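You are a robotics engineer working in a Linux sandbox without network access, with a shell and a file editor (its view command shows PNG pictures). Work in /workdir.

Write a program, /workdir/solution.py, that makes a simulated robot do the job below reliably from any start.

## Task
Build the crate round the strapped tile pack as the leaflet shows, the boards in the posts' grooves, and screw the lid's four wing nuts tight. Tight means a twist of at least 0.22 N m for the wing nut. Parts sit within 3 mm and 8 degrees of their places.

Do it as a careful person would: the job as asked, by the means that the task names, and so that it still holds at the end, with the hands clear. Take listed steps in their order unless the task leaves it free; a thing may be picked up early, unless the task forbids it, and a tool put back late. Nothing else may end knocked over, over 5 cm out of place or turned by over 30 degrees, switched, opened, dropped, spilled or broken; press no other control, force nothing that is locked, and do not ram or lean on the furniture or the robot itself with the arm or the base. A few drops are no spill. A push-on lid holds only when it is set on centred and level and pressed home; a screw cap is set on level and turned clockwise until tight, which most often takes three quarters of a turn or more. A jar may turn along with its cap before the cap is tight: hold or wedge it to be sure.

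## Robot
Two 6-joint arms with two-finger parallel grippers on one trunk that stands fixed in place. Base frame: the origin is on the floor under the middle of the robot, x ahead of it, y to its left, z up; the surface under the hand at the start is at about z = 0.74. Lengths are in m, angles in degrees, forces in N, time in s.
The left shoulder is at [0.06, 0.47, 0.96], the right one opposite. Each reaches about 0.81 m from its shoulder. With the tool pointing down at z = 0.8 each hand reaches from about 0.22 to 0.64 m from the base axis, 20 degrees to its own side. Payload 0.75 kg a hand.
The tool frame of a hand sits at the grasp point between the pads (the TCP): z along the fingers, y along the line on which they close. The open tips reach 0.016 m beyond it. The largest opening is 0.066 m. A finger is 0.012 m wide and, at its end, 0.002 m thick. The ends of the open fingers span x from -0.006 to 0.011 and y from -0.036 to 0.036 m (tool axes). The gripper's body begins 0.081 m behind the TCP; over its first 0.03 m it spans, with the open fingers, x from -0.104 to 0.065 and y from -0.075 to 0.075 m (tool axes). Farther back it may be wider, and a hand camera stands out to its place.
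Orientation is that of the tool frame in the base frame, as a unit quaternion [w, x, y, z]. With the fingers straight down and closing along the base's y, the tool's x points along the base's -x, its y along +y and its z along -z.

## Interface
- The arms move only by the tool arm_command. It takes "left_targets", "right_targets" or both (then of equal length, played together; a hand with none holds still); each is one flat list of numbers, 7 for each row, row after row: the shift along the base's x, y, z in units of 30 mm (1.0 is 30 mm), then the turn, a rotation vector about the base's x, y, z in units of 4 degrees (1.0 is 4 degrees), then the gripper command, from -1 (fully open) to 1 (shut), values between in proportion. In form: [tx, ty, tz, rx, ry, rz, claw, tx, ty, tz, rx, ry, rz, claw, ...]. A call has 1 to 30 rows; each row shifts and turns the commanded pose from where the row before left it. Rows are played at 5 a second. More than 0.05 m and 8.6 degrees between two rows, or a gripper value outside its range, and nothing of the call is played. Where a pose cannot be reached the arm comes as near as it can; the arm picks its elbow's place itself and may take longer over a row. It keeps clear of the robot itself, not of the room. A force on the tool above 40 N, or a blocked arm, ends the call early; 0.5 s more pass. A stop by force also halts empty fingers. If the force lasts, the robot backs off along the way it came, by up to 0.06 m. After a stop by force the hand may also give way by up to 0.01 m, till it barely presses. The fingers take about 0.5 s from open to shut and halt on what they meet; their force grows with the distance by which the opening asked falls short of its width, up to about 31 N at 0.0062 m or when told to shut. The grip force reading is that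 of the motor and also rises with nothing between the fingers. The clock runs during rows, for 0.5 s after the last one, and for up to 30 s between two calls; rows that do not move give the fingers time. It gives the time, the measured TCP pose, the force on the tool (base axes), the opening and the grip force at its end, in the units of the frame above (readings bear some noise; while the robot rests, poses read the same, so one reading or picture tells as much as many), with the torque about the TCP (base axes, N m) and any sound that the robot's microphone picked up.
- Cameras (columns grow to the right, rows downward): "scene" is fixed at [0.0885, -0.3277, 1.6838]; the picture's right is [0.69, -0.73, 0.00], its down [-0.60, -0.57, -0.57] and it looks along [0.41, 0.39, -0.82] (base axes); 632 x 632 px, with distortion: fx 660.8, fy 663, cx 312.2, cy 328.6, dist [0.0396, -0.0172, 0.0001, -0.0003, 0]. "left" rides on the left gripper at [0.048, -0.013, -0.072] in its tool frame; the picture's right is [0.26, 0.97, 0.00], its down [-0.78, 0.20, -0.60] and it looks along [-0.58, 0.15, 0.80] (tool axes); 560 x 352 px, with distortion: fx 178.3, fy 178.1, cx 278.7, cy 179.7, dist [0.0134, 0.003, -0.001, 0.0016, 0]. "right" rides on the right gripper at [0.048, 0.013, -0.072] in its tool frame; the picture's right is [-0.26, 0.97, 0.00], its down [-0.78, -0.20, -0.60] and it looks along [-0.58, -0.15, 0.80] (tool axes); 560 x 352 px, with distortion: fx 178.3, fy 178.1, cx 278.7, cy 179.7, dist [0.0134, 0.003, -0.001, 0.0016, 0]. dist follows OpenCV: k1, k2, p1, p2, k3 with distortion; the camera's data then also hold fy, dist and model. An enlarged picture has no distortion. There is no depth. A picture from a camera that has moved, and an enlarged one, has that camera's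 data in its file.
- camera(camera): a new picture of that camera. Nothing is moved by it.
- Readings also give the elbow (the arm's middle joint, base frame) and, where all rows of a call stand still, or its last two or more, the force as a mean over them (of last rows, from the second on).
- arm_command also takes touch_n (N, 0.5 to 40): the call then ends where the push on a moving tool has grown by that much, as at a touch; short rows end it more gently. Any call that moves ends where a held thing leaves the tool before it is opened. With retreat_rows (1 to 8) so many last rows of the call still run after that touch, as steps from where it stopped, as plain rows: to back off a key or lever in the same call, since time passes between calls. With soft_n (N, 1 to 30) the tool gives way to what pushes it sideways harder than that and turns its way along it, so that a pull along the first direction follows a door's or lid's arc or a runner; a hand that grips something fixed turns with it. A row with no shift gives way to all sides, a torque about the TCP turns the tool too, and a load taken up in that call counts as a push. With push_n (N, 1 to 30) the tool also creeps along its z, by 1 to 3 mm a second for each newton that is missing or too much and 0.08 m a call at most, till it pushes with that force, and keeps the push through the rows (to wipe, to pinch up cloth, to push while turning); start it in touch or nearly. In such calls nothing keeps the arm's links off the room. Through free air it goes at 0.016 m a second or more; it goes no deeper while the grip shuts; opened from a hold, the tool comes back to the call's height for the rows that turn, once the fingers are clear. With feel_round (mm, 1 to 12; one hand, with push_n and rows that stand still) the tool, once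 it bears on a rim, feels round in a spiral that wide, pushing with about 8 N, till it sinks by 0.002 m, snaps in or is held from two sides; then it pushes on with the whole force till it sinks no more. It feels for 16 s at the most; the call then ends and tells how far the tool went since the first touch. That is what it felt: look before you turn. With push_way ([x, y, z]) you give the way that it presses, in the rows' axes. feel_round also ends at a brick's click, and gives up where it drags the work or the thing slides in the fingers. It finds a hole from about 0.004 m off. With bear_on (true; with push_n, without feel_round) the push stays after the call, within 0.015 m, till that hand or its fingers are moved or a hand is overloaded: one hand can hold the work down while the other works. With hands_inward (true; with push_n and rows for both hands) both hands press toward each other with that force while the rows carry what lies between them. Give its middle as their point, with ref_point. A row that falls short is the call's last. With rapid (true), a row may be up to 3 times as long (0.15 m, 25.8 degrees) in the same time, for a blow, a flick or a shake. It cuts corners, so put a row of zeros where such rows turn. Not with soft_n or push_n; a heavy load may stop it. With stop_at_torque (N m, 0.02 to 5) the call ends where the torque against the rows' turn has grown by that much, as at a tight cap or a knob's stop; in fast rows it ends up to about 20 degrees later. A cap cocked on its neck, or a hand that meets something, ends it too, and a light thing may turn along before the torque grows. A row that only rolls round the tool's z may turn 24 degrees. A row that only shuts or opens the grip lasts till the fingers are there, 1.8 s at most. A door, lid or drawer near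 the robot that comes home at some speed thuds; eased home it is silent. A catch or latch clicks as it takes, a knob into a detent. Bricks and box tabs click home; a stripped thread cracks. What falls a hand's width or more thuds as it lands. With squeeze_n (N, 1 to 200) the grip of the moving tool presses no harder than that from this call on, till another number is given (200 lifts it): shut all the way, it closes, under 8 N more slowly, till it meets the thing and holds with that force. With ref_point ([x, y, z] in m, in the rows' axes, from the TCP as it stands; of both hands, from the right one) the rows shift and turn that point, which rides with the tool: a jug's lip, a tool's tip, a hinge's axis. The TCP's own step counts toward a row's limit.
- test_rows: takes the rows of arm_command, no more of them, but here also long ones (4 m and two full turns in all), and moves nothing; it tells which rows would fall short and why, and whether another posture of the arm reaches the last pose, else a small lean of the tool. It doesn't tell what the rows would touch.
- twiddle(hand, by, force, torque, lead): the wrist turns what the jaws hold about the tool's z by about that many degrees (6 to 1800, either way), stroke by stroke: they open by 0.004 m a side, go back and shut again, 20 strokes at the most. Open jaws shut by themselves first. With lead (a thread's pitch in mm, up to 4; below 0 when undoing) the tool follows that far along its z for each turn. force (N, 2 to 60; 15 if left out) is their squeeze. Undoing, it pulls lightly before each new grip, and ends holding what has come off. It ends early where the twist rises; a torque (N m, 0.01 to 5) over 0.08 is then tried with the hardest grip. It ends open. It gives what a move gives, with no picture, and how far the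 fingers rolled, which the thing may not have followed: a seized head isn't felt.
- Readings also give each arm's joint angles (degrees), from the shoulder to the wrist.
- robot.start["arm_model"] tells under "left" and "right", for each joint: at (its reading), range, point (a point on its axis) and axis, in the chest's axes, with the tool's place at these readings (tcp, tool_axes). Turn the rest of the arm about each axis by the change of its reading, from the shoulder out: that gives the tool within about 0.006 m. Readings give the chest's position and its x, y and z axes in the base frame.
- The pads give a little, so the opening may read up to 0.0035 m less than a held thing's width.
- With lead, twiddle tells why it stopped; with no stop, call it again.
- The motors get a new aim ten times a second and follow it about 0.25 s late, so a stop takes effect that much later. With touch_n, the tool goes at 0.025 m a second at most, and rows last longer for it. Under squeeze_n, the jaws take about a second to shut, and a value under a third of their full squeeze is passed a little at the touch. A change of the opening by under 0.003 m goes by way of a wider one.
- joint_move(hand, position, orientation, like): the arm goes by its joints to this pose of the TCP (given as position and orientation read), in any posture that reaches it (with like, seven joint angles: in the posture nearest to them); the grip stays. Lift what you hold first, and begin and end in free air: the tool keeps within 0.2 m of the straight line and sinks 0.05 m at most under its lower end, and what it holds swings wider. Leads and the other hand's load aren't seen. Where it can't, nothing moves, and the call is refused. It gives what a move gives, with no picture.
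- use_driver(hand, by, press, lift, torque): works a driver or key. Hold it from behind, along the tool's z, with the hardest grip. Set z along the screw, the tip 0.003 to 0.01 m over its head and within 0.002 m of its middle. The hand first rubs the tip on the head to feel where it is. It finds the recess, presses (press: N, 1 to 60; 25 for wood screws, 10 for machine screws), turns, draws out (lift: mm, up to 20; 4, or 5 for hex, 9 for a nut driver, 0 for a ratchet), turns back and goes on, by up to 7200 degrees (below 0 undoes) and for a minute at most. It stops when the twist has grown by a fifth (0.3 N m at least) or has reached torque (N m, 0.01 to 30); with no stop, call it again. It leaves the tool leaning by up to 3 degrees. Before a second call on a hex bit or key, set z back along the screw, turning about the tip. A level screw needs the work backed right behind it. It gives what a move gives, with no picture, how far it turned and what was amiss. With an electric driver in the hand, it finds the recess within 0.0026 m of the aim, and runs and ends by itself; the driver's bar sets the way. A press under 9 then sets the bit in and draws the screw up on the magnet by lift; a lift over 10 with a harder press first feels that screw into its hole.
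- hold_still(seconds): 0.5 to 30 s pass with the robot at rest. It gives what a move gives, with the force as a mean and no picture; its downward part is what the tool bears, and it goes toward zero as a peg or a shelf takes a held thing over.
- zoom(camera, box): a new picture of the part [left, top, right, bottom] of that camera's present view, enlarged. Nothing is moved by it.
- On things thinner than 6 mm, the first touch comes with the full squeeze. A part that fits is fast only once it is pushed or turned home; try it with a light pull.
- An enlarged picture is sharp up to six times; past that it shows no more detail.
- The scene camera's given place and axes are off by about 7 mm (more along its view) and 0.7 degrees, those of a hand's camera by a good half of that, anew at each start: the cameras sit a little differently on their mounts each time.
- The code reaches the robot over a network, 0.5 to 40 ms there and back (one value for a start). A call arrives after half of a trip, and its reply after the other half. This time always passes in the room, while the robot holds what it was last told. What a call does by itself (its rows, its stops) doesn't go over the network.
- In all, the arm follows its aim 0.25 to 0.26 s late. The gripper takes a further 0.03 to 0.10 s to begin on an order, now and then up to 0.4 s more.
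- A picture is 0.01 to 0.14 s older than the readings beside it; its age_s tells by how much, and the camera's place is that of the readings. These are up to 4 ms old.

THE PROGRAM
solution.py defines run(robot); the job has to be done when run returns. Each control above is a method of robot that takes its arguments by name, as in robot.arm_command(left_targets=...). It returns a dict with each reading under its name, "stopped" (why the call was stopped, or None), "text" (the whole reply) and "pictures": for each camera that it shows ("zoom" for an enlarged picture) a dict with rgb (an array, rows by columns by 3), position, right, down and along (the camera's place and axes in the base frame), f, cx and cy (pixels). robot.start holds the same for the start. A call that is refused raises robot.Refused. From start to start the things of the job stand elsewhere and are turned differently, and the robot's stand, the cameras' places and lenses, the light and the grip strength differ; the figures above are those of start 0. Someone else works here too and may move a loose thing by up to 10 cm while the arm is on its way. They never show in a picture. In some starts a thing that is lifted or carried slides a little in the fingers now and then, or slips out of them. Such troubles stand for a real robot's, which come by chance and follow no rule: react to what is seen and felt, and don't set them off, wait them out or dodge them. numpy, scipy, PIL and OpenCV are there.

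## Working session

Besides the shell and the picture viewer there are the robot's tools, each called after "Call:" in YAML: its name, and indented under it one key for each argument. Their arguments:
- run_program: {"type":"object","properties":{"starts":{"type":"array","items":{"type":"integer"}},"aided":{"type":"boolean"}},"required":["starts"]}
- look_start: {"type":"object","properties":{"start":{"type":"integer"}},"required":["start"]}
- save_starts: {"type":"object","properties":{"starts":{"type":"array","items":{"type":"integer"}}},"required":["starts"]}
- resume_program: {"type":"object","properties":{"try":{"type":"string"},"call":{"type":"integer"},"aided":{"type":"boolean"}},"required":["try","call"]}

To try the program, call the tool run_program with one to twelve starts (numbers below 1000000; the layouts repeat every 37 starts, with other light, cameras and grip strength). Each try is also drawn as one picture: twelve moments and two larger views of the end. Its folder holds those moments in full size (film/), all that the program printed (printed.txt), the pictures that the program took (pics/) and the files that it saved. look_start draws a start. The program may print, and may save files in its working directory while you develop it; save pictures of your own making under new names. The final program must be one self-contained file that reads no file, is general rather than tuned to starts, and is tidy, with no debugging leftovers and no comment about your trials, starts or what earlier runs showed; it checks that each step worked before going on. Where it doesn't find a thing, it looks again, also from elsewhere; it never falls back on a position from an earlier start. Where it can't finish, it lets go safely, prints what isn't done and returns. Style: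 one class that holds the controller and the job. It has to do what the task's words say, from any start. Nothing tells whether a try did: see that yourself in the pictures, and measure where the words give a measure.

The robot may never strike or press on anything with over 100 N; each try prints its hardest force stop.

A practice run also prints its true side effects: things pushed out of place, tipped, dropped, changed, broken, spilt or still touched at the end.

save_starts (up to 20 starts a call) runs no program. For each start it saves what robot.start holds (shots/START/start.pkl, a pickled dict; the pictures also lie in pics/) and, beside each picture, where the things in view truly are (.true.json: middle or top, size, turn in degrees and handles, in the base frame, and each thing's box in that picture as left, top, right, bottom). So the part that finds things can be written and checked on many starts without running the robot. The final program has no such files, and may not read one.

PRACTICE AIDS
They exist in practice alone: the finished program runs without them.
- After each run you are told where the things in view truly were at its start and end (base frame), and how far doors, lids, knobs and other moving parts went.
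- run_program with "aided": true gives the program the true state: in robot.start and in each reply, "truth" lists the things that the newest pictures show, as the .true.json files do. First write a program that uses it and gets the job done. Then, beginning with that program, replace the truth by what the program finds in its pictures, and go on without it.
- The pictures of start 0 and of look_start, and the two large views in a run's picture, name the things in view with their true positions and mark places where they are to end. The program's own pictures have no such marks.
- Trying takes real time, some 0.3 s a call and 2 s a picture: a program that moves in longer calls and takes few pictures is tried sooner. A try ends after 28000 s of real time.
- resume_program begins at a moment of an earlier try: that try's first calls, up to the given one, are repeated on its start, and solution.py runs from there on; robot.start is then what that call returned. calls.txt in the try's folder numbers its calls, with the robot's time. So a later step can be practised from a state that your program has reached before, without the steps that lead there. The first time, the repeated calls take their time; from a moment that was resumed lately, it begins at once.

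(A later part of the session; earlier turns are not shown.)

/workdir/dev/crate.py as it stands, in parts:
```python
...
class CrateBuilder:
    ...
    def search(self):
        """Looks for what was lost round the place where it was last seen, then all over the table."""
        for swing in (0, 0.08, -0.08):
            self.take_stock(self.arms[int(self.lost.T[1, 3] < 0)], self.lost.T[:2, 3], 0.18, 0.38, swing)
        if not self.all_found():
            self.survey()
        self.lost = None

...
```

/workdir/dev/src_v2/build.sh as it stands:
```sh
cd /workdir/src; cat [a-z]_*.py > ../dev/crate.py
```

```bash
cd /workdir/src; cat h_job*
```

```text
    # ------------------------------------------------------------ the wing nuts

    def start_nut(self, put):
        """Turns the held nut, which is pressed on its rod, into the thread, and checks that before it is let go."""
        arm, part, angle = put.arm, put.arm.held, STROKE[1] - put.arm.read[5]
        self.roll(arm, angle, 12 * DEG)
        if not self.errors_at_mouth(put)[0].inside:
            self.roll(arm, -angle, 12 * DEG)
            raise RuntimeError("the nut has not taken the thread")
        self.let_go(arm, arm.hold.opening)
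        self.count_seated(part, put)
        self.slack = Record(part=part, put=put, strokes=0, tight=False)

    def over_nut(self, put, wrist):
        """The upright tool pose, with the wrist at that angle, that has the fingertips beside the wings and clear of the lid."""
        T = pointing(apply(self.base.T, put.S[:3, 3] + 0.024 * UP), 0, 0)
        return T @ pose(R=turn_z(wrist + put.arm.offsets[5] - joints_for(put.arm.stand, T)[5]))

    def set_spanner(self, put):
        """Turns the open jaws back and closes them half way, so that they stand beside the nut's wings like a spanner."""
        arm = put.arm
        for wrist in STROKE[0] + np.array([0, 70]) * DEG:
            self.set_gap(arm, put.hold.opening)
            if not arm.aim_known:
                self.renew_aim(arm)
            self.roll(arm, wrist - arm.read[5], 22 * DEG)
            self.come_over(arm, self.over_nut(put, wrist), tolerance=1.5 * MM, tries=4)
            self.set_gap(arm, SPANNER)
            if arm.gap < SPANNER + 4 * MM:
                return

    def hold_crate(self, put):
        """Presses on the lid with the free hand's fingertips, if there is room, so that the crate does not turn with the nut."""
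        arm, heights, places = put.arm.other, height_map(self.things(), (8, 5)), []
        busy = swept_balls(put.arm, [self.over_nut(put, wrist) for wrist in np.linspace(*STROKE, 8)])
        for spot, heading, tilt in itertools.product(apply(self.base.T, PRESS_SPOTS), range(0, 360, 15), (35, 50, 62)):
            goal = pointing(spot, heading * DEG, tilt * DEG) @ pose(-FINGERTIP)
            q = self.reach(arm, raised(goal, 0.04)) is not None and self.reach(arm, goal)
            if np.ndim(q) and q[2] > BENT:
                room, points = room_between(arm_balls(arm.stand, q), busy), arm_points(arm.stand, q, 0)
                if room > 0.025 and rise_to_clear(heights, points[np.linalg.norm(points - spot, axis=1) > 0.03]) < 0:
                    places.append(Record(goal=goal, cost=stretch_cost(q[2]) + 0.1 / room + (q[3] / (70 * DEG)) ** 2 + tilt / 40))
        places = sorted(easiest_first(places)[:24:4], key=lambda place: not self.route(arm, joints_for(arm.stand, raised(place.goal, 0.04))))
        for place in places[:4]:
            with contextlib.suppress(RuntimeError):
                arm.claw = claw_for(4 * MM)
                self.travel(arm, raised(place.goal, 0.04), other_yields=False)
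                self.come_over(arm, raised(place.goal, 0.008), tolerance=3 * MM, tries=2)
                self.slide(arm, raised(place.goal, -0.006), 0.003)
                self.press_down(arm, 0.006)
                return self.trace("hold", arm, place)

    def run_down(self, nut):
        """Turns a nut, stroke by stroke and slowly toward the end, until the twist is well over what is asked."""
        put, arm, idle = nut.put, nut.put.arm, []
        for _ in range(18):
            self.set_spanner(put)
            nut.strokes += 1
            step, torque = (16 * DEG, 0.2) if nut.strokes <= QUICK_STROKES else (3.7 * DEG, 0.14)
            stopped = self.roll(arm, STROKE[1] - arm.read[5], step, stop_at_torque=torque)
            self.trace("stroke", arm, put, stopped)
            free, twists = np.median(idle) if idle else 0.07, []
            if not stopped and arm.twist < free + 0.2:
                idle.append(arm.twist)
                continue
            self.send([(arm, [self.aim_for(arm, joints_for(arm.stand, self.over_nut(put, arm.read[5])), 0)])])
            while len(twists) < 16 and arm.read[5] < 162 * DEG:
                self.roll(arm, 1.8 * DEG, DEG)
                self.trace("stroke", arm, put, None)
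                twists.append(arm.twist - free)
                if twists[-1] > TWIST or (np.array(twists) > TWIST - 0.05).sum() > 3:
                    return self.trace("tight", arm.twist, free)
            if len(twists) > 8 and np.median(twists[-8:]) > 0.15:
                return self.trace("tight", "plateau", free)
        raise RuntimeError("the nut does not get tight")

    def tighten(self, nut):
        """Tightens a nut that has taken the thread, and checks that it is down on the lid."""
        put, arm, spread = nut.put, nut.put.arm, spread_of(1, 3, 0.5, 12)
        if nut.strokes or apart(self.tool(arm), self.over_nut(put, 0))[0] > 0.025:
            arm.claw = claw_for(put.hold.opening)
            self.attend(put, *(raised(self.over_nut(put, STROKE[0]), height) for height in (0.035, 0)))
            self.measure(put, nut.part, spread)
        if not nut.tight:
            self.hold_crate(put)
            self.run_down(nut)
            nut.part.seat = pose(put.S[:3, 3], turn_z(yaw_of(inverse(self.base.T) @ self.tool(arm)) + WING_LAG))
            nut.tight = True
            self.set_gap(arm, put.hold.opening)
            self.slide(arm, raised(self.tool(arm), 0.035), 0.008)
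            self.attend(put, self.tool(arm), self.tool(arm))
        nut.tight = self.sits(put, nut.part, spread)
        if not nut.tight:
            raise RuntimeError("the nut is not down on the lid")
        nut.part.place, self.slack = put.seat, None

    # ------------------------------------------------------------ sliding the base into reach

    def ways_to_station(self):
        """Paths along the table that end with all rods of the base in reach from straight above, the best first."""
        start = np.array([*self.base.T[:2, 3], yaw_of(self.base.T)])
        steps = np.stack(np.meshgrid(np.arange(-36, 7), np.arange(-26, 27), np.arange(-20, 21), indexing="ij"), axis=-1)
        places, first = (start + steps * [0.01, 0.01, 5 * DEG]).reshape(-1, 3), np.flatnonzero(~steps.any(-1))[0]
        small = [part for part in self.loose if part.kind in ("post", "nut")]
        room = room_map(without(self.things(self.base), *small), 0)
        rim = np.array([point for point in footprint(BASE) if (np.abs(point) > BASE.high[:2] - MM).any()])
        rooms = np.concatenate([looked_up(room, spread_on_table(some, rim)).min(1) for some in np.array_split(places, 20)])
        overhang = self.front - spread_on_table(places, BASE.corners)[..., 0].min(1)
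        allowed = (rooms > min(0.006, rooms[first] - MM)) & (overhang < max(0.022, overhang[first] + MM))
        tolls = np.where(allowed, 0.03 + 1e-5 / (rooms + MM) ** 2, np.inf)
        costs, before = cheapest_paths(tolls.reshape(steps.shape[:3]), first)
        shoulders = np.array([arm.stand[:2, 3] for arm in self.arms])
        rods = np.linalg.norm(spread_on_table(places, BASE.rods)[:, :, None] - shoulders, axis=3).min(2).max(1)
        middle = np.linalg.norm(places[:, None, :2] - shoulders, axis=2).max(1)
        costs += np.maximum(rods - 0.5, 0) ** 2 * 500 + np.maximum(rods - 0.535, 0) ** 2 * 4000
        costs += np.maximum(middle - 0.56, 0) * 15 + 0.04 / (rooms + 0.01)
        costs += np.maximum(overhang, 0) * 20 + np.abs(places[:, 2] - start[2]) * 0.5 + np.where(rods < 0.564, 0, np.inf)
        costs[first] -= 1.5
        ways = []
        for last in np.argsort(costs)[:300]:
            cells = [last]
            while before[cells[0]] >= 0:
                cells.insert(0, before[cells[0]])
            swept = spread_on_table(places[cells[1:]], rim)
            hits = [part for part in small if np.linalg.norm(swept - part.T[:2, 3], axis=2).min(initial=1) < 0.036]
            ways.append(Record(cost=costs[last] + 0.5 * len(hits), path=[on_table(*place) for place in places[cells]], hits=hits))
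        return easiest_first(ways)

    def pinches_for(self, path):
        """For each arm a hold on a rod of the base, and the joint angles with which it follows the path; or None.

        Where the tools cannot turn as far as the base does, the rods turn between the fingers.
        """
        heights, own_heights = height_map(self.things(), ROOMY), height_map([self.base], ROOMY)
        holds = [way for arm in self.arms for way in easiest_first(
            Record(arm=arm, hold=hold, cost=self.take_effort(arm, hold, path[0], heights)) for hold in ROD_HOLDS)]
        for lag in (0, 0.5, 1):
            ways = {arm.hand: [] for arm in self.arms}
            for way in holds:
                rod, stand = pose([*way.hold.corner, 0]), way.arm.stand
                poses = [T @ rod @ pose(R=turn_z(lag * yaw_of(inverse(T) @ path[0]))) @ inverse(rod) @ way.hold.G for T in path]
                way.joints = [joints_for(stand, T) for T in poses]
                if (all(map(within_reach, way.joints)) and self.reach(way.arm, raised(poses[-1], 0.04)) is not None
                        and all(rise_to_clear(own_heights, apply(path[0] @ inverse(T), arm_points(stand, q, way.hold.opening))) < 0
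                                for T, q in zip(path[::-3], way.joints[::-3]))):
                    way.balls = [arm_balls(stand, q) for q in way.joints[:1] + way.joints[::-3]]
                    ways[way.arm.hand].append(way)
            for left, right in sorted(itertools.product(*ways.values()), key=lambda pair: pair[0].cost + pair[1].cost):
                if left.hold.corner != right.hold.corner and all(room_between(a, b) > 0.02 for a, b in zip(left.balls, right.balls)):
                    return left, right
        return None

    def slide_base(self, path, pinches):
        """Takes the base by two of its rods and slides it along the path."""
        for k, way in enumerate(pinches):
            self.hover(way.arm, self.base, way.hold, other_yields=k == 0)
        for way in pinches:
            self.grasp(way.arm, self.base, way.hold)
        self.follow(*((way.arm, way.joints[1:]) for way in pinches), learn=0)
        self.base.T = path[-1]
        for way in pinches:
            self.set_gap(way.arm, way.hold.opening)
        for way in pinches:
            self.slide(way.arm, raised(self.tool(way.arm), 0.04), 0.008)
        self.refit(pinches[0].arm, self.base)

    def bring_base(self):
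        """Slides the base to where the hands can work on all of it, and first stands aside what it would hit or hem in."""
        for way in self.ways_to_station()[::10]:
            pinches = len(way.path) > 1 and self.pinches_for(way.path)
            if pinches is not None:
                break
        else:
            raise RuntimeError("there is no way to bring the base into reach")
        self.trace("station", way, pinches)
        crate = Record(shape=CRATE, T=way.path[-1])
        taken = [crate, *(Record(shape=BASE, T=T) for T in way.path)]
        later = [part for part in without(self.loose, *way.hits) if part.kind not in ("pack", "post")]
        parts = way.hits + [part for part in later if not self.ways_to_take(part, height_map([part, crate, *self.fixtures], ROOMY))]
        while parts:
            self.make_room(parts, taken)
            parts = without(parts, self.relay(self.easiest_relay(parts, taken=taken)))
        if pinches:
            self.slide_base(way.path, pinches)

    # ------------------------------------------------------------ the job

    def free_seats(self, seats):
        return without(seats, *(part.place for part in self.seated))

    def within_grasp(self, parts, puts):
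        """A plan to take one of the parts straight to a seat; first stands one elsewhere if that makes it much easier."""
        for _ in range(3):
            plan = self.direct_plan(parts, puts)
            detour = self.easiest_relay(parts, puts, limit=plan.take.cost + plan.put.cost - 0.5 if plan else np.inf)
            if plan and not detour:
                return plan
            leaning = [Record(arm=puts[0].arm, hold=hold, cost=hold.cost) for hold in HOLDS[parts[0].kind] if hold.tilt in (30, 60)]
            parts = [self.relay(detour or self.easiest_relay(parts, leaning))]
        raise RuntimeError("the %s is out of reach" % parts[0].kind)

    def fill_seat(self, seats):
        """Puts one part into one of the seats."""
        if not self.slack:
            seats = [seat for seat in seats if seat.kind == seats[0].kind]
            parts = [part for part in self.loose if part.kind == seats[0].kind]
            self.make_room(parts)
            puts = self.ways_to_seat(seats)
            if not puts:
                raise RuntimeError("no %s can be brought to its place" % seats[0].kind)
            plan = self.within_grasp(parts, puts)
            self.trace("plan", plan)
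            self.pick(plan.take.arm, plan.part, plan.take.hold)
            self.approach(plan.put)
            goal = self.enter(plan.put)
            if plan.part.kind != "nut":
                return self.let_down(plan.put, goal)
            self.start_nut(plan.put)
        return self.tighten(self.slack)

    def prepare(self):
        self.scan_for_base()
        self.learn_arms()

    def empty_hands(self):
        """Stands what a hand holds on the table, and opens fingers that are shut on nothing."""
        for arm in self.arms:
            if arm.held:
                self.rise(arm)
                hold = Record(**{**vars(arm.hold), "G": raised(standing_hold(arm), 0.008)})
                plan = self.relay_plan(arm.held, [Record(arm=arm, hold=hold, cost=0)])
                if plan is None:
                    raise RuntimeError("there is no room to put the %s down" % arm.held.kind)
                self.set_down(arm, plan.T)
            elif arm.claw == 1:
                self.set_gap(arm, arm.gap + 0.02)

    def persist(self, step):
        """Takes a step. Where it goes wrong, empties the hands, looks for what is lost, and takes it anew."""
        for _ in range(5):
            try:
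                if self.lost is self.base:
                    self.find_crate()
                self.empty_hands()
                if self.lost:
                    self.search()
                return step()
            except (RuntimeError, ValueError, self.robot.Refused) as error:
                self.trace("trouble", error)
                trouble = error
        raise RuntimeError(trouble)

    def stand_clear(self):
        for arm in self.arms:
            self.park(arm)

    def build(self):
        """Does the whole job, or else stops safely and tells what is not done."""
        try:
            for step in (self.prepare, self.survey, self.find_front, self.bring_base):
                self.persist(step)
            for _, seats in STEPS:
                while self.free_seats(seats):
                    self.persist(lambda: self.fill_seat(self.free_seats(seats)))
        except RuntimeError as error:
            print("Not done: %s, because %s." % (", ".join(name for name, seats in STEPS if self.free_seats(seats)), error))
        self.lost = None
        try:
            self.persist(self.stand_clear)
        except RuntimeError as error:
            print("The hands are not parked, because %s." % error)


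def run(robot):
    CrateBuilder(robot).build()
```

```bash
cd /workdir/dev; cat devc.py; cat mk.py short.py whole.py; ls; ls ../runs | tail -30
```

```text
from exp import *
import os,sys
class Counting:
    def __init__(s,robot,n=0): s._r=robot; s.n=n; s.start=robot.start; s.Refused=robot.Refused; s.time=robot.start['time']; s.last=robot.start
    def __getattr__(s,k):
        f=getattr(s._r,k)
        def g(*a,**kw):
            s.n+=1; r=f(*a,**kw); s.time=r.get('time',s.time); s.last=r if 'left_contact_force' in r else s.last; s.truth=r.get('truth') or getattr(s,'truth',None); return r
        return g
def dump(c):
    os.makedirs('ck',exist_ok=True)
    pickle.dump({k:v for k,v in vars(c).items() if k not in('robot','log')},open('ck/%d.pkl'%c.robot.n,'wb'))
def load(cls,robot,path):
    c=cls.__new__(cls); vars(c).update(pickle.load(open(path,'rb'))); c.robot=Counting(robot,int(os.path.basename(path)[:-4]))
    c.base.shape=BASE
    for p in c.seated: p.place=p.place and min((s for _,ss in STEPS for s in ss if s.kind==p.kind),key=lambda s:np.linalg.norm((s.poses[0]-p.seat)[:3,3]))
    for p in c.loose+c.seated: p.shape=KINDS[p.kind].shape
    return c
def f1(x): return np.array2string(np.asarray(x,float),precision=1,suppress_small=True,separator=' ').replace('\n','')
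def pc(A,B):
    x=pose_change(inverse(A)@B); return f1(x[:3]/MM)+f1(x[3:]/DEG)
class Dev(CrateBuilder):
    pics=True; keep=False
    def say(c,*a,loud=False):
        open('log.txt','a').write(' '.join(map(str,['%d %.0fs'%(c.robot.n,c.robot.time),*a]))+'\n')
        if loud: print('%d %.0fs'%(c.robot.n,c.robot.time),*a,flush=True)
    def shot(c,tag,ims,n=2):
        if c.pics:
            os.makedirs('dbg',exist_ok=True); save('dbg/%04d_%s.jpg'%(c.robot.n,tag),ims,n)
    def trace(c,tag,*a):
        if tag=='calibrated': c.say(a[0].hand,a[1],'err max %.1f'%a[2].max())
        elif tag=='survey': pickle.dump([slim(v) for v in a[0] if v],open('survey%d.pkl'%c.robot.n,'wb'))
        elif tag=='over': c.say('  over',f1(a[0]/MM),f1(a[1]/DEG))
        elif tag=='refit':
            v,part,fit,others=a; c.say('refit',part.kind,pc(part.T,fit.T),'%.2f/%.2f/%d'%(fit.score,fit.weakest,fit.count)); c.shot(tag,[draw(v,fit.shape,fit.T,others=others)],1)
        elif tag=='grip':
            v,arm,fit=a; c.say('grip',arm.hand,pc(c.load(arm).T,fit.T),'%.2f/%.2f/%d'%(fit.score,fit.weakest,fit.count)); c.shot(tag,[draw(v,fit.shape,fit.T)],1)
        elif tag=='measure':
            fits,things,others,views,arm=a
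            if c.keep or fits[1].shape.high[2]<0.035: os.makedirs('ms',exist_ok=True); pickle.dump(dict(things=things,others=others,views=[slim(v) for v in views],tool=c.tool(arm),hold=arm.hold),open('ms/%d.pkl'%c.robot.n,'wb'))
            c.say('measure',' | '.join(pc(t.T,f.T)+' %.2f/%d'%(f.score,f.count) for f,t in zip(fits,things)),'cam',pc(c.camera(c.arms[0]) if apart(c.camera(c.arms[0]),fits[0].views[-1].camera)[0]<0.05 else c.camera(c.arms[1]),fits[0].views[-1].camera))
            ims=[]
            if c.pics:
                for v in fits[0].views:
                    im=v.rgb.copy()
                    for k,f in enumerate(fits): draw(v,f.shape,f.T,im,[(0,255,255),(0,255,0),(255,0,255),(255,0,255)][min(k,3)],others=[*others,*fits[:k],*fits[k+1:]])
                    ims.append(im)
            c.shot(tag,ims)
        elif tag=='seated': c.say('seated',pc(a[1],a[0].T),'%.2f'%a[0].score)
        elif tag in('align','grasp','shut','down'): c.say(tag,f1(np.asarray(a[0])/MM))
        elif tag=='hold':
            arm,pl=a; c.say('hold',arm.hand,pc(pl.goal,c.tool(arm)),'dz %.1f'%((c.tool(arm)-pl.goal)[2,3]/MM),'F',c.robot.last[arm.hand+'_contact_force'],'cost %.1f'%pl.cost,f1(apply(inverse(c.base.T)@pl.goal,FINGERTIP)/MM),'tilt %.0f'%(np.arccos(-pl.goal[2,2])/DEG))
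        elif tag=='sight': pass
        elif tag=='stock':
            name,guess,close,fit,others=a; c.say('stock',name,f1([*fit.T[:2,3]/MM,yaw_of(fit.T)/DEG]),'wide %.2f/%.2f close %.2f/%.2f n %.2f'%(guess.score,guess.weakest,fit.score,fit.weakest,fit.count/len(fit.shape.points)))
            os.makedirs('st',exist_ok=True); pickle.dump(dict(name=name,guess=Record(T=guess.T,score=guess.score),close=slim(close),T=fit.T,score=fit.score,weakest=fit.weakest,n=fit.count/len(fit.shape.points),others=others),open('st/%d.pkl'%c.robot.n,'wb'))
        elif tag=='plan':
            p=a[0]; dump(c); c.say('PLAN',p.part.kind,p.put.arm.hand,'tilt',p.put.hold.tilt,f1(p.put.S[:3,3]/MM),'from',f1(p.part.T[:2,3]/MM),'short %.0f cost %.1f'%(p.put.short/MM,p.cost))
        elif tag=='relay':
            p=a[0]; dump(c); c.say('RELAY',p.part.kind,p.take.arm.hand,'tilt',p.take.hold.tilt,f1(p.part.T[:2,3]/MM),f1(p.T[:2,3]/MM),'cost %.1f'%p.cost)
        elif tag=='station':
            w,pins=a; dump(c); c.say('STATION',*[f1([*T[:2,3]/MM,yaw_of(T)/DEG]) for T in (w.path[0],w.path[-1])],'cost %.1f'%w.cost,[p.kind for p in w.hits],[(p.hold.corner,'%.1f'%p.cost) for p in pins or []],'front %.3f'%c.front)
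        elif tag=='stroke':
            arm,put,st=a; c.say('stroke',f1((c.tool(arm)[:3,3]-apply(c.base.T,put.S[:3,3]))/MM),'q5 %.0f twist %.2f gap %.1f'%(arm.read[5]/DEG,arm.twist,arm.gap/MM),'Fo',c.robot.last[arm.other.hand+'_contact_force'],(st or '')[:60])
        elif tag=='trouble':
            import traceback; c.say('TROUBLE',a[0],[f.name for f in traceback.extract_tb(a[0].__traceback__)][1:],loud=True)
        else: c.say(tag,*a)
def begin(robot,cls=Dev):
    if robot.start['time']>0: return load(cls,robot,open('/workdir/dev/resume.txt').read().strip())
    return cls(Counting(robot))
"""mk.py [runfile]: solution.py = crate.py + logging subclass + run, in one file"""
import re,sys,subprocess
subprocess.run(['sh','/workdir/src/build.sh'])
def body(f): return ''.join(l for l in open('/workdir/dev/'+f) if not re.match(r'from (crate|aid|exp|devc) import|import sys; sys.path',l))
crate=open('/workdir/dev/crate.py').read()
crate=crate[:crate.index('def run(robot):')]
open('/workdir/solution.py','w').write(crate+body('aid.py')+body('exp.py')+body('devc.py')+body(sys.argv[1] if len(sys.argv)>1 else 'whole.py'))
import sys; sys.path.insert(0,'/workdir/dev')
from devc import *
def run(robot):
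    c=begin(robot); t=time.process_time(); c.keep=True
    if len(STEPS)==6: del STEPS[2:4]
    try: c.build()
    finally:
        dump(c); c.say('seated',len(c.seated),'cpu %.0f'%(time.process_time()-t),loud=True)
import sys; sys.path.insert(0,'/workdir/dev')
from devc import *
def run(robot):
    c=begin(robot); t=time.process_time()
    try: c.build()
    finally:
        dump(c); c.say('seated',len(c.seated),'cpu %.0f'%(time.process_time()-t),loud=True)
__pycache__
a.png
ad.pkl
aid.py
b.png
c.png
crate.py
d1.py
d2.py
data.py
devc.py
dry.py
dry0.txt
dry1.txt
dry100.txt
dry_map.py
e1.py
ed.py
exp.py
fits.pkl
geo.pkl
hs
k1.py
k2.py
kin.py
lay.py
lay0.png
lay1.png
lin.pkl
m.py
mk.py
mont.py
mont0.png
mont18.png
mont27.png
mont9.png
plot.py
resume.txt
short.py
src_v1
src_v2
t1.py
t2.py
t3.py
t4.py
t5.py
t_33.py
t_ad.py
t_e.py
t_h0.py
t_h1.py
t_plans.py
t_post.py
t_reach.py
t_rod.py
t_room.py
t_st.py
t_stats.py
t_sv.py
v1.py
v2.py
v3.py
v4.py
v5.py
v6.py
v7.py
vis.py
whole.py
042_start9
043_start1
043_start11
043_start13
043_start26
044_start18
044_start19
044_start21
044_start22
044_start23
044_start24
044_start27
044_start28
045_start21
045_start22
045_start23
045_start31
046_start23
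047_start0
047_start10
047_start16
047_start2
047_start21
047_start23
047_start33
047_start34
047_start35
047_start36
047_start5
047_start8
```

```bash
cd /workdir/runs; grep -n -i "stroke\|tight\|hold\|stopped\|trouble" 047_start2/log.txt | cut -c1-220 | head -150
```

```text
476:818 1075s hold left [-2.   3.9  0.7][-1.1 -1.1  0.8] dz 1.5 F [-0.2, 1.6, 16.6] cost 3.7 [ 82.  22. 140.] tilt 62
478:822 1081s stopped stopped in row 1 (right hand): the held thing left the tool; the commanded pose is now the measured one
479:824 1088s stroke [-1.2 -0.9 20.3] q5 144 twist 0.01 gap 21.8 Fo [-6.0, 2.4, 4.4] 
482:831 1100s stroke [-1.   0.1 21.6] q5 144 twist 0.04 gap 21.9 Fo [2.9, 0.2, 4.8] 
484:836 1110s stroke [-2.6 -0.5 21.2] q5 144 twist 0.11 gap 33.6 Fo [0.8, 1.1, 4.6] 
486:841 1120s stroke [-2.4 -0.6 20. ] q5 144 twist 0.04 gap 21.7 Fo [0.1, -0.8, 4.8] 
488:846 1130s stroke [-3.1 -0.5 19.7] q5 145 twist 0.05 gap 20.9 Fo [0.1, -0.3, 4.4] 
490:851 1139s stroke [-2.9 -0.5 20.2] q5 144 twist 0.09 gap 21.4 Fo [-0.5, 0.2, 4.4] 
492:856 1149s stroke [-2.3 -0.4 20.3] q5 144 twist 0.07 gap 21.6 Fo [0.5, -0.7, 5.1] 
494:861 1158s stroke [-2.9 -0.7 20.2] q5 144 twist 0.06 gap 21.8 Fo [0.4, -1.0, 4.6] 
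496:866 1168s stroke [-1.7 -0.9 21.2] q5 144 twist 0.04 gap 22.2 Fo [0.4, 0.7, 5.0] 
498:872 1187s stroke [-2.9 -0.5 18.3] q5 144 twist 0.08 gap 21.5 Fo [0.2, 0.2, 4.9] 
500:877 1203s stopped stopped in row 24 (right hand): the torque grew by the amount asked; the commanded pose is now the measured one
501:878 1204s stroke [-0.9  0.2 20.7] q5 8 twist 0.06 gap 21.9 Fo [-6.0, 1.9, 5.1] stopped in row 24 (right hand): the torque grew by the amoun
502:880 1206s stroke [-1.  -0.2 20.9] q5 9 twist 0.13 gap 22.1 Fo [-5.2, 2.4, 4.3] 
503:881 1207s stroke [-1.  -0.4 21.1] q5 10 twist 0.20 gap 22.6 Fo [-5.4, 2.6, 5.7] 
504:882 1208s stroke [-1.1 -0.5 21.2] q5 12 twist 0.15 gap 22.9 Fo [-4.6, 1.3, 5.6] 
505:883 1209s stroke [-1.  -0.5 21.2] q5 14 twist 0.17 gap 22.9 Fo [-4.4, 2.6, 4.9] 
506:884 1210s stroke [-1.  -0.5 21.2] q5 16 twist 0.21 gap 22.9 Fo [-3.3, 1.6, 4.8] 
507:885 1211s stroke [-1.  -0.6 21.2] q5 18 twist 0.23 gap 22.9 Fo [-4.6, 1.7, 4.8] 
508:886 1212s stroke [-1.1 -0.7 21.2] q5 20 twist 0.17 gap 23.0 Fo [-3.4, 1.9, 5.7] 
509:887 1212s stroke [-1.1 -0.7 21.2] q5 21 twist 0.22 gap 23.0 Fo [-4.6, 1.6, 5.3] 
510:888 1213s stroke [-1.1 -0.7 21.2] q5 23 twist 0.22 gap 23.0 Fo [-3.0, 2.1, 6.2] 
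511:889 1214s stroke [-1.2 -0.7 21.2] q5 25 twist 0.24 gap 23.0 Fo [-3.2, 1.6, 5.5] 
512:890 1215s stroke [-1.2 -0.8 21.2] q5 27 twist 0.18 gap 23.0 Fo [-2.4, 1.2, 5.3] 
513:891 1216s stroke [-1.3 -0.8 21.2] q5 28 twist 0.22 gap 23.0 Fo [5.7, -2.1, 5.8] 
514:892 1217s stroke [-1.3 -0.8 21.2] q5 30 twist 0.25 gap 23.0 Fo [5.3, -1.0, 5.3] 
515:893 1218s stroke [-1.4 -0.9 21.2] q5 32 twist 0.22 gap 23.0 Fo [5.2, -1.5, 5.0] 
516:894 1219s stroke [-1.4 -0.9 21.2] q5 34 twist 0.23 gap 23.0 Fo [4.4, -2.0, 5.3] 
517:895 1220s stroke [-1.4 -0.9 21.2] q5 36 twist 0.22 gap 23.0 Fo [4.0, -0.9, 5.4] 
518:895 1220s tight plateau 0.055271183904956944
554:959 1294s hold left [-1.3  1.3 -1.2][-0.8 -0.7  1.1] dz 1.7 F [1.0, 1.8, 15.2] cost 3.3 [ 82. -22. 140.] tilt 62
556:964 1303s stroke [-2.4  0.2 20.9] q5 144 twist 0.01 gap 21.5 Fo [-0.8, 2.6, 17.2] 
558:969 1312s stroke [-3.   0.5 20.4] q5 144 twist 0.06 gap 21.7 Fo [-0.7, 2.6, 16.3] 
560:974 1322s stroke [-2.3  0.1 22.2] q5 144 twist 0.05 gap 21.9 Fo [-0.9, 1.8, 16.3] 
562:979 1332s stroke [-1.6 -0.3 21.4] q5 144 twist 0.05 gap 21.5 Fo [-0.4, 1.4, 16.1] 
564:984 1341s stroke [-3.3  0.3 20.7] q5 144 twist 0.07 gap 21.7 Fo [0.0, 1.6, 16.6] 
566:989 1351s stroke [-2.5 -0.1 21.1] q5 145 twist 0.04 gap 21.8 Fo [0.2, 2.5, 16.3] 
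568:994 1360s stroke [-3.1  0.1 19.9] q5 145 twist 0.02 gap 21.5 Fo [-0.1, 1.3, 15.5] 
570:999 1370s stroke [-3.  -0.1 20.2] q5 144 twist 0.04 gap 21.6 Fo [1.4, 2.5, 15.7] 
572:1004 1380s stroke [-2.3 -0.5 21.3] q5 145 twist 0.05 gap 21.9 Fo [-0.2, 1.7, 16.4] 
574:1010 1399s stroke [-3.2 -0.4 19.4] q5 144 twist 0.14 gap 21.3 Fo [1.1, 2.1, 16.8] 
576:1016 1424s stopped stopped in row 20 (right hand): the torque grew by the amount asked; the commanded pose is now the measured one
577:1017 1424s stroke [-2.4 -0.7 19.6] q5 103 twist 0.05 gap 22.3 Fo [1.9, -0.1, 3.4] stopped in row 20 (right hand): the torque grew by the amoun
578:1019 1426s stroke [-2.4 -0.7 19.7] q5 104 twist 0.29 gap 22.2 Fo [1.4, 0.1, 3.3] 
579:1020 1427s stroke [-2.4 -0.7 19.7] q5 105 twist 0.43 gap 22.3 Fo [1.2, 0.2, 3.7] 
580:1020 1427s tight 0.42880018982199763 0.04869503181436288
582:1033 1444s TROUBLE the crate is not where it was ['<lambda>', 'fill_seat', 'tighten', 'sits', 'measure', 'lose']
583:1052 1502s TROUBLE the crate is not to be seen ['find_crate']
584:1070 1558s TROUBLE the crate is not to be seen ['find_crate']
585:1088 1615s TROUBLE the crate is not to be seen ['find_crate']
586:1106 1673s TROUBLE the crate is not to be seen ['find_crate']
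```

```bash
cd /workdir/runs; cat > /tmp/nl.py <<'E'
import sys,re
for run in sys.argv[1:]:
    print('=====',run)
    L=open(run+'/log.txt').read().split('\n'); fine=[]; ns=0
    def flush():
        global fine
        if fine: print('   fine',' '.join(fine)); fine=[]
    on=False
    for l in L:
        if 'PLAN nut' in l: flush(); on=True; ns=0; print(l[:100])
        if not on: continue
        m=re.search(r'stroke \[(.*?)\] q5 (\S+) twist (\S+) gap (\S+) Fo \[(.*?)\](.*)',l)
        if m:
            q=int(m[2])
            if q>=143 and not fine and not m[6].strip(): ns+=1; last=l; continue
            if not fine: print('   after',ns,'strokes; at',m[1],'Fo',m[5]); ns=0
            fine.append('%d:%s/%s'%(q,m[3].replace('0.','.'),m[4])); continue
        if re.search('tight|TROUBLE|seated| hold ',l): flush(); print('  ',l[:150])
        elif 'measure' in l and prev_tight: print('  ',l[:170]); prev_tight=False
        if 'tight' in l: prev_tight=True
        elif 'PLAN' in l: prev_tight=False
    flush()
E
python3 /tmp/nl.py 047_start35 047_start0 047_start16 047_start36
```

```text
===== 047_start35
912 1230s PLAN nut left tilt 0 [-75.  55. 140.] from [313. 275.] short 0 cost 2.4
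   1012 1348s hold right [-2.6  4.7 -0.3][-1.  -0.8  1.4] dz 2.4 F [-1.0, -15.6, 13.9] cost 3.8 [ 45. -62. 140.] tilt 62
   after 10 strokes; at  0.7  1.9 17.1 Fo -1.2, 3.2, 3.5
   fine 28:.05/21.9 30:.10/22.0 31:.18/22.0 33:.20/22.0 35:.19/22.0 36:.16/22.0 38:.20/22.1 40:.20/22.1 42:.22/22.1 43:.19/22.1 45:.20/22.1 47:.25/22.1 49:.27/22.1 50:.26/22.1 52:.22/22.1 54:.26/22.1 56:.21/22.1
   1089 1496s tight plateau 0.07284669519574372
   1105 1531s measure [-0.8 -1.   0.1][0. 0. 0.] 0.59/104 | [ 1.   0.1 -0. ][ 0.   0.3 -1.9] 0.40/506 | [-0. -0.  0.][ 0.  0. -0.] 0.66/858 cam [0. 0. 0.][0. 0. 0.]
   1105 1531s seated [ 0.2 -0.3 -0.2][ -0.4   0.2 139. ] 0.40
1105 1531s PLAN nut right tilt 0 [ 75.  55. 140.] from [ 437.2 -425.9] short 0 cost 2.5
   1149 1597s hold left [-2.2  4.6  1.7][-1.4 -1.3  0.5] dz 1.2 F [8.1, -2.5, 15.5] cost 3.8 [-82. -22. 140.] tilt 62
   after 10 strokes; at -2.7 -1.  17.6 Fo -3.4, 3.2, 5.6
   fine 23:.02/21.6 25:.06/21.8 27:.03/21.8 28:.06/21.8 30:.04/21.9 32:.08/21.8 34:.07/22.7 36:.00/21.0 38:.01/21.3 39:.06/21.3 41:.10/21.9 42:.15/22.3 43:.26/22.5 46:.29/22.5 47:.27/22.5 49:.24/22.5 51:.34/22.5
   1230 1754s tight plateau 0.040657693859598054
   1242 1768s measure [-1.1 -0.9 -0. ][-0. -0. -0.] 0.51/80 | [-0.7 -1.3  0.3][ 0.4 -0.1  0.8] 0.37/490 | [ 0. -0.  0.][ 0.  0. -0.] 0.72/626 cam [0. 0. 0.][0. 0. 0.]
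   1242 1768s seated [-0.1  0.   0.4][  0.3  -0.4 -78.4] 0.37
1242 1768s PLAN nut right tilt 0 [ 75. -55. 140.] from [ 285.9 -368.3] short 0 cost 2.5
   1284 1827s hold left [-1.8  1.5  0.5][-1.  -0.8  0.6] dz 1.4 F [-11.5, 7.4, 17.1] cost 3.6 [-82. -22. 140.] tilt 62
   after 10 strokes; at -3.3 -1.1 22.1 Fo 3.4, -0.1, 5.7
   fine 102:.05/22.4 102:-.02/21.6 104:.06/21.7 105:.05/21.9 107:.21/22.2 108:.35/22.3 110:.42/22.6
   1352 1975s tight 0.4180720379423403 0.08203256369858557
   1364 1988s measure [-1.  -0.7  0.1][-0.  0. -0.] 0.49/96 | [ 0.2 -1.4  0.7][ 0.2 -0.   0.3] 0.43/544 | [ 0.   0.  -0.2][-0.   0.1  0. ] 0.62/796 cam [0. 0. 0.][0. 0. 0.]
   1364 1988s seated [-0.2 -0.1  0.6][  0.1  -0.2 -94.3] 0.43
1381 2016s PLAN nut left tilt 0 [-75. -55. 140.] from [291.8  51.4] short 0 cost 0.5
   1422 2069s hold right [-2.2 -3.4  0.7][ 0.7 -1.2 -1. ] dz 1.7 F [-15.4, -10.8, 12.3] cost 3.6 [ 45.  62. 140.] tilt 62
   after 10 strokes; at -0.9  1.  19.8 Fo -7.8, -6.2, 1.7
   fine 76:.04/21.7 77:.14/22.1 78:.29/22.1 80:.34/22.2 82:.36/22.2 84:.31/22.3 86:.37/22.3 87:.33/22.2 89:.31/22.2 91:.36/22.3 93:.35/22.3
   1497 2221s tight 0.34936534591309104 0.08931772058843494
   1509 2232s measure [0.9 1.3 0.1][-0.  0. -0.] 0.70/88 | [-1.2 -1.1  0.5][ 0.5 -0.1 -3.3] 0.46/476 | [-2.9 -1.  -0.4][ 0.6  0.1 -1. ] 0.61/730 cam [0. 0. 0.][0. 0. 0.]
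   1509 2232s seated [0.  0.  0.3][  0.3  -0.4 -80.6] 0.46
   1512 2244s seated 18 cpu 159
===== 047_start0
846 1167s PLAN nut left tilt 0 [ 75. -55. 140.] from [263.  -49.1] short 0 cost 1.9
   after 10 strokes; at  0.2  0.7 20.6 Fo -0.1, -0.8, 0.3
   fine -6:-.01/21.8 -5:.28/21.8 -4:.38/21.7 -2:.41/21.8
   975 1389s tight 0.4100598850167879 0.07585504221874671
   986 1398s measure [-1.1 -0.5 -0.1][0. 0. 0.] 0.65/96 | [ 1.1 -0.9  0.3][-0.2 -0.1 -2.2] 0.42/544 | [ 0.1 -0.  -0.2][ 0.1 -0.   0.1] 0.64/829 cam [0. 0. 0.][0. 0. 0.]
   986 1398s seated [-0.3 -0.   0.3][  0.1  -0.3 161.8] 0.42
1008 1436s PLAN nut left tilt 0 [ 75.  55. 140.] from [263.7 -47.5] short 0 cost 1.9
   after 10 strokes; at  1.  -0.8 20.1 Fo -1.6, -0.1, 0.0
   fine -14:.02/21.7 -13:.14/22.1 -12:.30/22.1 -11:.31/22.1 -9:.35/22.1 -7:.43/22.2
   1122 1644s tight 0.429157121266018 0.07389259159175457
   1133 1654s measure [ 0.2 -0.9  0. ][-0.  0.  0.] 0.52/96 | [0.7 0.2 0.3][ 0.3 -0.1 -1.5] 0.38/534 | [ 0.1  0.1 -0.3][ 0.1 -0.  -0. ] 0.74/697 cam [0. 0. 0.][0. 0. 0.]
   1133 1654s seated [ 0.2 -0.   0.3][  0.2   0.4 163.3] 0.38
1152 1685s PLAN nut left tilt 0 [-75. -55. 140.] from [262.3 -50.1] short 0 cost 2.0
   1197 1757s hold right [-4.6 -1.8  2. ][ 0.6 -1.2 -0.4] dz 2.2 F [-2.5, -3.7, 11.5] cost 3.6 [ 82.  22. 140.] tilt 50
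   after 10 strokes; at -0.6  3.  20.6 Fo 3.6, 3.4, 4.3
   fine 93:.01/21.4 94:.15/21.8 95:.41/21.8 96:.50/22.4
   1264 1908s tight 0.49727831625739344 0.12089955216486795
   1275 1919s measure [-0.4  0.5 -0. ][-0. -0. -0.] 0.07/86 | [ 1.8 -1.1 -3.9][-0.1 -0.   3.3] 0.06/480 | [ 0.1 -0.8 -1.3][ 0.  -0.5  0.2] 0.21/841 cam [0. 0. 0.][0. 0. 0.]
   1275 1919s TROUBLE the crate is not where it was ['<lambda>', 'fill_seat', 'tighten', 'sits', 'measure', 'lose']
   1288 1948s measure [-1.1  1.1  0. ][-0. -0. -0.] 0.68/64 | [ 1.2 -0.6  1. ][-0.2  0.1 -0.7] 0.46/506 | [ 0.1 -0.1  0.2][-0.1  0.1  0. ] 0.64/885 cam [0. 0. 0.][0. 0. 0.]
   1292 1948s seated [0.3 0.  1. ][   0.     0.3 -119.2] 0.46
1310 1976s PLAN nut left tilt 0 [-75.  55. 140.] from [262.8 -50.6] short 0 cost 2.1
   1359 2062s hold right [-3.8 -2.1  0.8][ 0.3 -1.4 -0.2] dz 2.4 F [-3.9, -7.2, 13.4] cost 3.9 [ 82. -22. 140.] tilt 50
   after 10 strokes; at -2.  -0.  19.8 Fo 2.3, 2.6, 3.8
   fine 79:-.00/21.7 80:.39/22.1
   1420 2195s tight 0.38904953919286894 0.06909239585341327
   1432 2206s measure [0.2 0.9 0.1][ 0.  0. -0.] 0.65/92 | [-0.7 -0.7 -0.1][ 0.4  0.2 -2.6] 0.42/482 | [ 0. -0. -0.][ 0. -0. -0.] 0.71/724 cam [0. 0. 0.][0. 0. 0.]
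   1432 2206s seated [ 0.2  0.3 -0.2][  0.5  -0.2 -97.2] 0.42
   1435 2217s seated 18 cpu 138
===== 047_start16
805 1105s PLAN nut left tilt 0 [-75. -55. 140.] from [621.3 449.5] short 0 cost 2.6
   after 10 strokes; at -0.5  0.8 21.3 Fo -0.6, 0.1, 0.8
   fine 0:.01/22.2 0:.08/21.5 2:.12/21.9 5:-.00/21.9 6:.18/22.0 7:.43/22.3
   907 1291s tight 0.42986326715872114 0.09879849207192465
   920 1310s measure [ 0.5 -0.6  0.2][ 0.  0. -0.] 0.62/96 | [-0.8  0.3  0.6][ 0.1  0.4 -1. ] 0.42/552 | [-0.  -0.   0.1][-0.1 -0.1  0. ] 0.66/908 cam [0. 0. 0.][0. 0. 0.]
   920 1310s seated [-0.1  0.   0.4][  0.2   0.3 -27.1] 0.42
939 1343s PLAN nut left tilt 0 [-75.  55. 140.] from [319.  -25.1] short 0 cost 1.5
   981 1408s hold right [-1.9 -2.1  1.4][ 0.5 -1.2 -0.2] dz 1.0 F [-1.4, -2.8, 11.1] cost 3.8 [ 45. -62. 140.] tilt 62
   after 10 strokes; at  1.8  4.5 20.  Fo -7.0, -6.7, 3.4
   fine 119:.03/23.1 119:.36/23.2
   1041 1548s tight 0.3604282039524016 0.04428506931818922
   1053 1560s measure [ 1.  -0.6  0.2][-0. -0.  0.] 0.76/82 | [ 0.1 -1.1  0.6][0.2 0.  0.3] 0.42/494 | [-0.1  0.   0. ][-0. -0. -0.] 0.70/683 cam [0. 0. 0.][0. 0. 0.]
   1053 1560s seated [-0.1 -0.1  0.4][ 0.2  0.1 35.6] 0.42
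1071 1591s PLAN nut left tilt 0 [ 75. -55. 140.] from [344.5 -24.2] short 0 cost 2.0
   after 10 strokes; at  0.1  0.6 20.7 Fo 0.0, 0.3, 0.0
   fine -14:-.02/22.1 -13:.16/22.6 -12:.26/22.6 -10:.28/22.7 -8:.29/22.7 -7:.30/22.4 -5:.36/22.6 -3:.38/22.7 -2:.40/22.7
   1174 1783s tight 0.40031147321783134 0.07334181047435193
   1185 1792s measure [ 0.2 -1.2  0.2][ 0.  0. -0.] 0.53/96 | [-0.5  1.2  0.5][ 0.2  0.3 -0.2] 0.37/528 | [-0.  -0.  -0.1][ 0.1  0.  -0. ] 0.77/642 cam [0. 0. 0.][0. 0. 0.]
   1185 1792s seated [ 0.1 -0.1  0.2][ -0.4   0.3 160.6] 0.37
1206 1831s PLAN nut left tilt 0 [ 75.  55. 140.] from [345.5 -22.4] short 0 cost 1.9
   1256 1906s hold right [-1.6  2.2  1.1][-0.6 -1.3 -0. ] dz 0.9 F [-0.7, 5.4, 9.8] cost 4.1 [-82.  22. 140.] tilt 62
   after 0 strokes; at  0.1  0.4 22.9 Fo 0.7, -9.6, 3.6
   fine -26:-.00/21.4 -25:.05/21.4 -23:.01/21.4 -21:-.01/21.5 -19:.06/21.5 -17:.07/21.5 -16:.09/21.5 -14:.11/21.3 -12:.04/21.3 -10:.13/21.3 -9:.12/21.3 -7:.08/21.2 -5:.04/21.2 -3:.12/21.6 -1:.05/21.6 0:.10/21.6 2:.11/21.9 144:.08/21.6 145:.04/21.9 144:.05/21.5 144:.05/22.1 145:-.00/22.0 145:.07/21.5 144:.08/21.6 144:.09/21.9 145:.09/21.0 144:.10/21.6 104:.08/23.6 105:.23/23.5 107:.17/23.9 108:.43/23.9
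   1343 2080s tight 0.4300326502611992 0.07512732500569938
   1356 2105s measure [-1.2  0.2  0.1][ 0. -0.  0.] 0.15/62 | [-0.2  0.1  2.2][0.  0.1 4.7] 0.17/504 | [-0.1 -0.7  0.4][-0.1  0.2 -0. ] 0.31/809 cam [0. 0. 0.][0. 0. 0.]
   1356 2105s seated [ 0.7 -0.8  2.1][ 0.   0.1 49.4] 0.17
   1356 2105s TROUBLE the nut is not down on the lid ['<lambda>', 'fill_seat', 'tighten']
   1363 2116s measure [ 0.1 -0.5  0. ][0. 0. 0.] 0.05/108 | [-0.2  0.4 -2.9][ 0.  -0.  -6.4] 0.09/476 | [-0.   2.7 -0.4][ 0.4  0.3 -0.2] 0.38/690 cam [0. 0. 0.][0. 0. 0.]
   1368 2126s hold right [-1.7  1.9  1.2][-0.3 -1.3  0.2] dz 0.9 F [-1.9, 2.2, 10.5] cost 4.1 [-82.  22. 140.] tilt 62
   after 0 strokes; at -4.7 -0.5 26.7 Fo -0.2, -10.1, 3.8
   fine -14:.07/21.3 -12:.10/21.5 -11:.04/21.0 -9:.05/21.2 -7:.00/21.2 -5:.05/21.4 -3:.06/21.4 -2:.08/21.8 1:-.00/21.8 2:.09/21.7 4:-.00/21.8 6:.08/21.8 7:.05/21.4 9:.03/21.4 11:.04/21.4 13:.10/21.2 15:.09/21.2 -38:-.06/21.3 -37:.06/21.4 -35:.04/21.5 -33:.12/20.9 -31:.06/21.3 -29:.03/21.3 -28:-.00/21.4 -26:.06/21.7 -24:.11/21.7 -22:-.02/21.7 -21:.07/21.8 -18:.09/21.7 -17:.08/21.7 -15:.05/21.8 -13:.06/21.8 -11:.07/21.8 -10:.02/21.8 144:.16/20.9 145:-.01/21.3 145:.02/21.3 144:-.01/21.4 145:-.02/21.3 145:-.03/21.4 144:-.02/21.4 144:.07/21.6 145:-.03/21.3 145:-.00/21.3 145:.05/21.5 145:.06/21.7 144:.01/21.5 144:.10/21.2 144:.08/21.4 144:-.00/21.3
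   1521 2515s TROUBLE the nut does not get tight ['<lambda>', 'fill_seat', 'tighten', 'run_down']
   1525 2521s stopped stopped in row 5 (right hand): the force on the tool passed its limit at 40 N (the readings are from after the stop); the commanded pose is now the mea
   1535 2536s TROUBLE the crate is not where it was ['<lambda>', 'fill_seat', 'tighten', 'measure', 'lose']
   1547 2564s measure [ 0.5 -1.   0. ][0. 0. 0.] 0.76/78 | [-0.8 -0.8  0.3][-0.4 -0.   6.5] 0.42/504 | [-0.1 -0.1 -0.2][-0. -0. -0.] 0.72/723 cam [0. 0. 0.][0. 0. 0.]
   1553 2578s hold right [-1.4  2.7  0.3][-1.1 -1.1  0.7] dz 1.1 F [-1.0, 4.5, 10.5] cost 3.8 [-82. -22. 140.] tilt 62
   after 0 strokes; at -0.1 -1.1 25.3 Fo -0.8, 3.8, 3.7
   fine -62:.05/22.5 -62:.33/22.7 -60:.38/22.8
   1563 2589s tight 0.38048073807321753 0.07
   1575 2605s measure [ 0.5 -1.   0.2][0. 0. 0.] 0.68/74 | [0.7 1.  0.5][-0.1  0.2  1.2] 0.37/504 | [-0.  -0.1  0.1][ 0.  -0.1 -0. ] 0.79/566 cam [0. 0. 0.][0. 0. 0.]
   1575 2605s seated [ 0.  -0.1  0.4][   0.3    0.2 -144.6] 0.37
   1577 2614s seated 18 cpu 144
===== 047_start36
997 1400s PLAN nut left tilt 0 [ 75. -55. 140.] from [385.8   1.1] short 0 cost 2.4
   after 11 strokes; at -0.6 -0.1 20.7 Fo 0.5, 1.0, -1.3
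   fine -7:-.04/22.0 -6:.09/21.7 -5:.02/21.5 -3:.04/21.5 -1:.03/21.4 1:.10/21.7 2:.34/22.0 3:.47/22.2
   1122 1652s tight 0.46909906947087165 0.04779941388870106
   1132 1659s measure [0.3 0.1 0.1][-0.  0. -0.] 0.59/96 | [-0.3  0.3  0.5][-0.1  0.2  0.1] 0.40/550 | [-0.   0.  -0.1][-0.1 -0.   0. ] 0.61/1223 cam [0. 0. 0.][0. 0. 0.]
   1132 1659s seated [ 0.1 -0.   0.4][ -0.3  -0.1 159.2] 0.40
1154 1702s PLAN nut left tilt 0 [ 75.  55. 140.] from [385.9   1.6] short 0 cost 2.4
   after 10 strokes; at -1.6 -1.3 19.6 Fo -0.1, 0.7, -0.1
   fine 31:.03/21.4 32:.13/21.5 34:.24/22.3 36:.07/21.0 38:.05/21.3 40:.05/21.4 41:.20/21.7 42:.35/22.3 44:.48/22.4
   1288 1944s tight 0.4814640228224471 0.06319217164087687
   1298 1950s measure [ 1.1 -0.2  0.2][-0.  0.  0.] 0.51/96 | [-0.5  1.   0.4][-0.2  0.  -1.4] 0.40/544 | [-0.  -0.1 -0.1][0.1 0.1 0. ] 0.71/719 cam [0. 0. 0.][0. 0. 0.]
   1298 1950s seated [0.  0.  0.2][ -0.2   0.  -22.6] 0.40
1321 1988s PLAN nut left tilt 0 [-75.  55. 140.] from [386.8   0.8] short 0 cost 2.4
   1377 2073s hold right [-2.9  0.3  1.2][-0.  -1.4 -0.1] dz 1.4 F [0.0, -0.8, 11.4] cost 3.1 [ 82. -22. 140.] tilt 50
   after 10 strokes; at -1.6 -1.5 20.  Fo 2.2, 3.3, 3.8
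   fine 88:-.04/21.5 89:.00/22.1 91:.06/21.5 93:.00/22.1 94:.15/22.7 97:.03/22.2 98:-.04/22.2 100:.01/22.2 102:.02/21.9 104:.17/21.9 104:-.00/21.5 105:.01/21.5 107:.13/22.0 108:.34/22.1 109:.38/22.1
   1457 2233s tight 0.3805667414711113 0.054886684230839866
   1472 2264s measure [1.  0.7 0.1][ 0.  0. -0.] 0.71/84 | [-1.1 -0.7  0.5][-0.  -0.3  1.5] 0.41/496 | [-0. -0.  0.][-0.  0. -0.] 0.68/743 cam [0. 0. 0.][0. 0. 0.]
   1472 2264s seated [-0.  -0.   0.4][ 0.2 -0.2 95. ] 0.41
1491 2297s PLAN nut left tilt 0 [-75. -55. 140.] from [410.   27.5] short 0 cost 2.0
   1557 2398s hold right [-3.5 -2.3  1.8][ 0.7 -1.4 -0.1] dz 1.5 F [-4.9, -6.8, 10.2] cost 3.6 [ 82.  22. 140.] tilt 50
   after 10 strokes; at -0.9  0.  22.6 Fo -14.7, -17.8, 1.6
   fine 73:.09/21.9 73:.05/21.7 73:.29/21.6 75:.23/21.7 77:.29/21.7 79:.32/21.7 81:.36/21.8 83:.19/22.2 84:.36/22.2 86:.35/22.2 88:.34/22.2 89:.29/22.3 91:.39/22.4
   1636 2554s tight 0.38849003667393994 0.0796020439731907
   1647 2563s measure [0.5 0.8 0.3][-0.  0.  0.] 0.68/96 | [-0.8 -0.5  0.7][-0.  -0.1 -1.7] 0.43/506 | [-0.1 -0.   0. ][-0.   0.1  0. ] 0.64/885 cam [0. 0. 0.][0. 0. 0.]
   1647 2563s seated [0.  0.1 0.4][ -0.1  -0.1 -84.3] 0.43
   1649 2573s seated 18 cpu 149
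```

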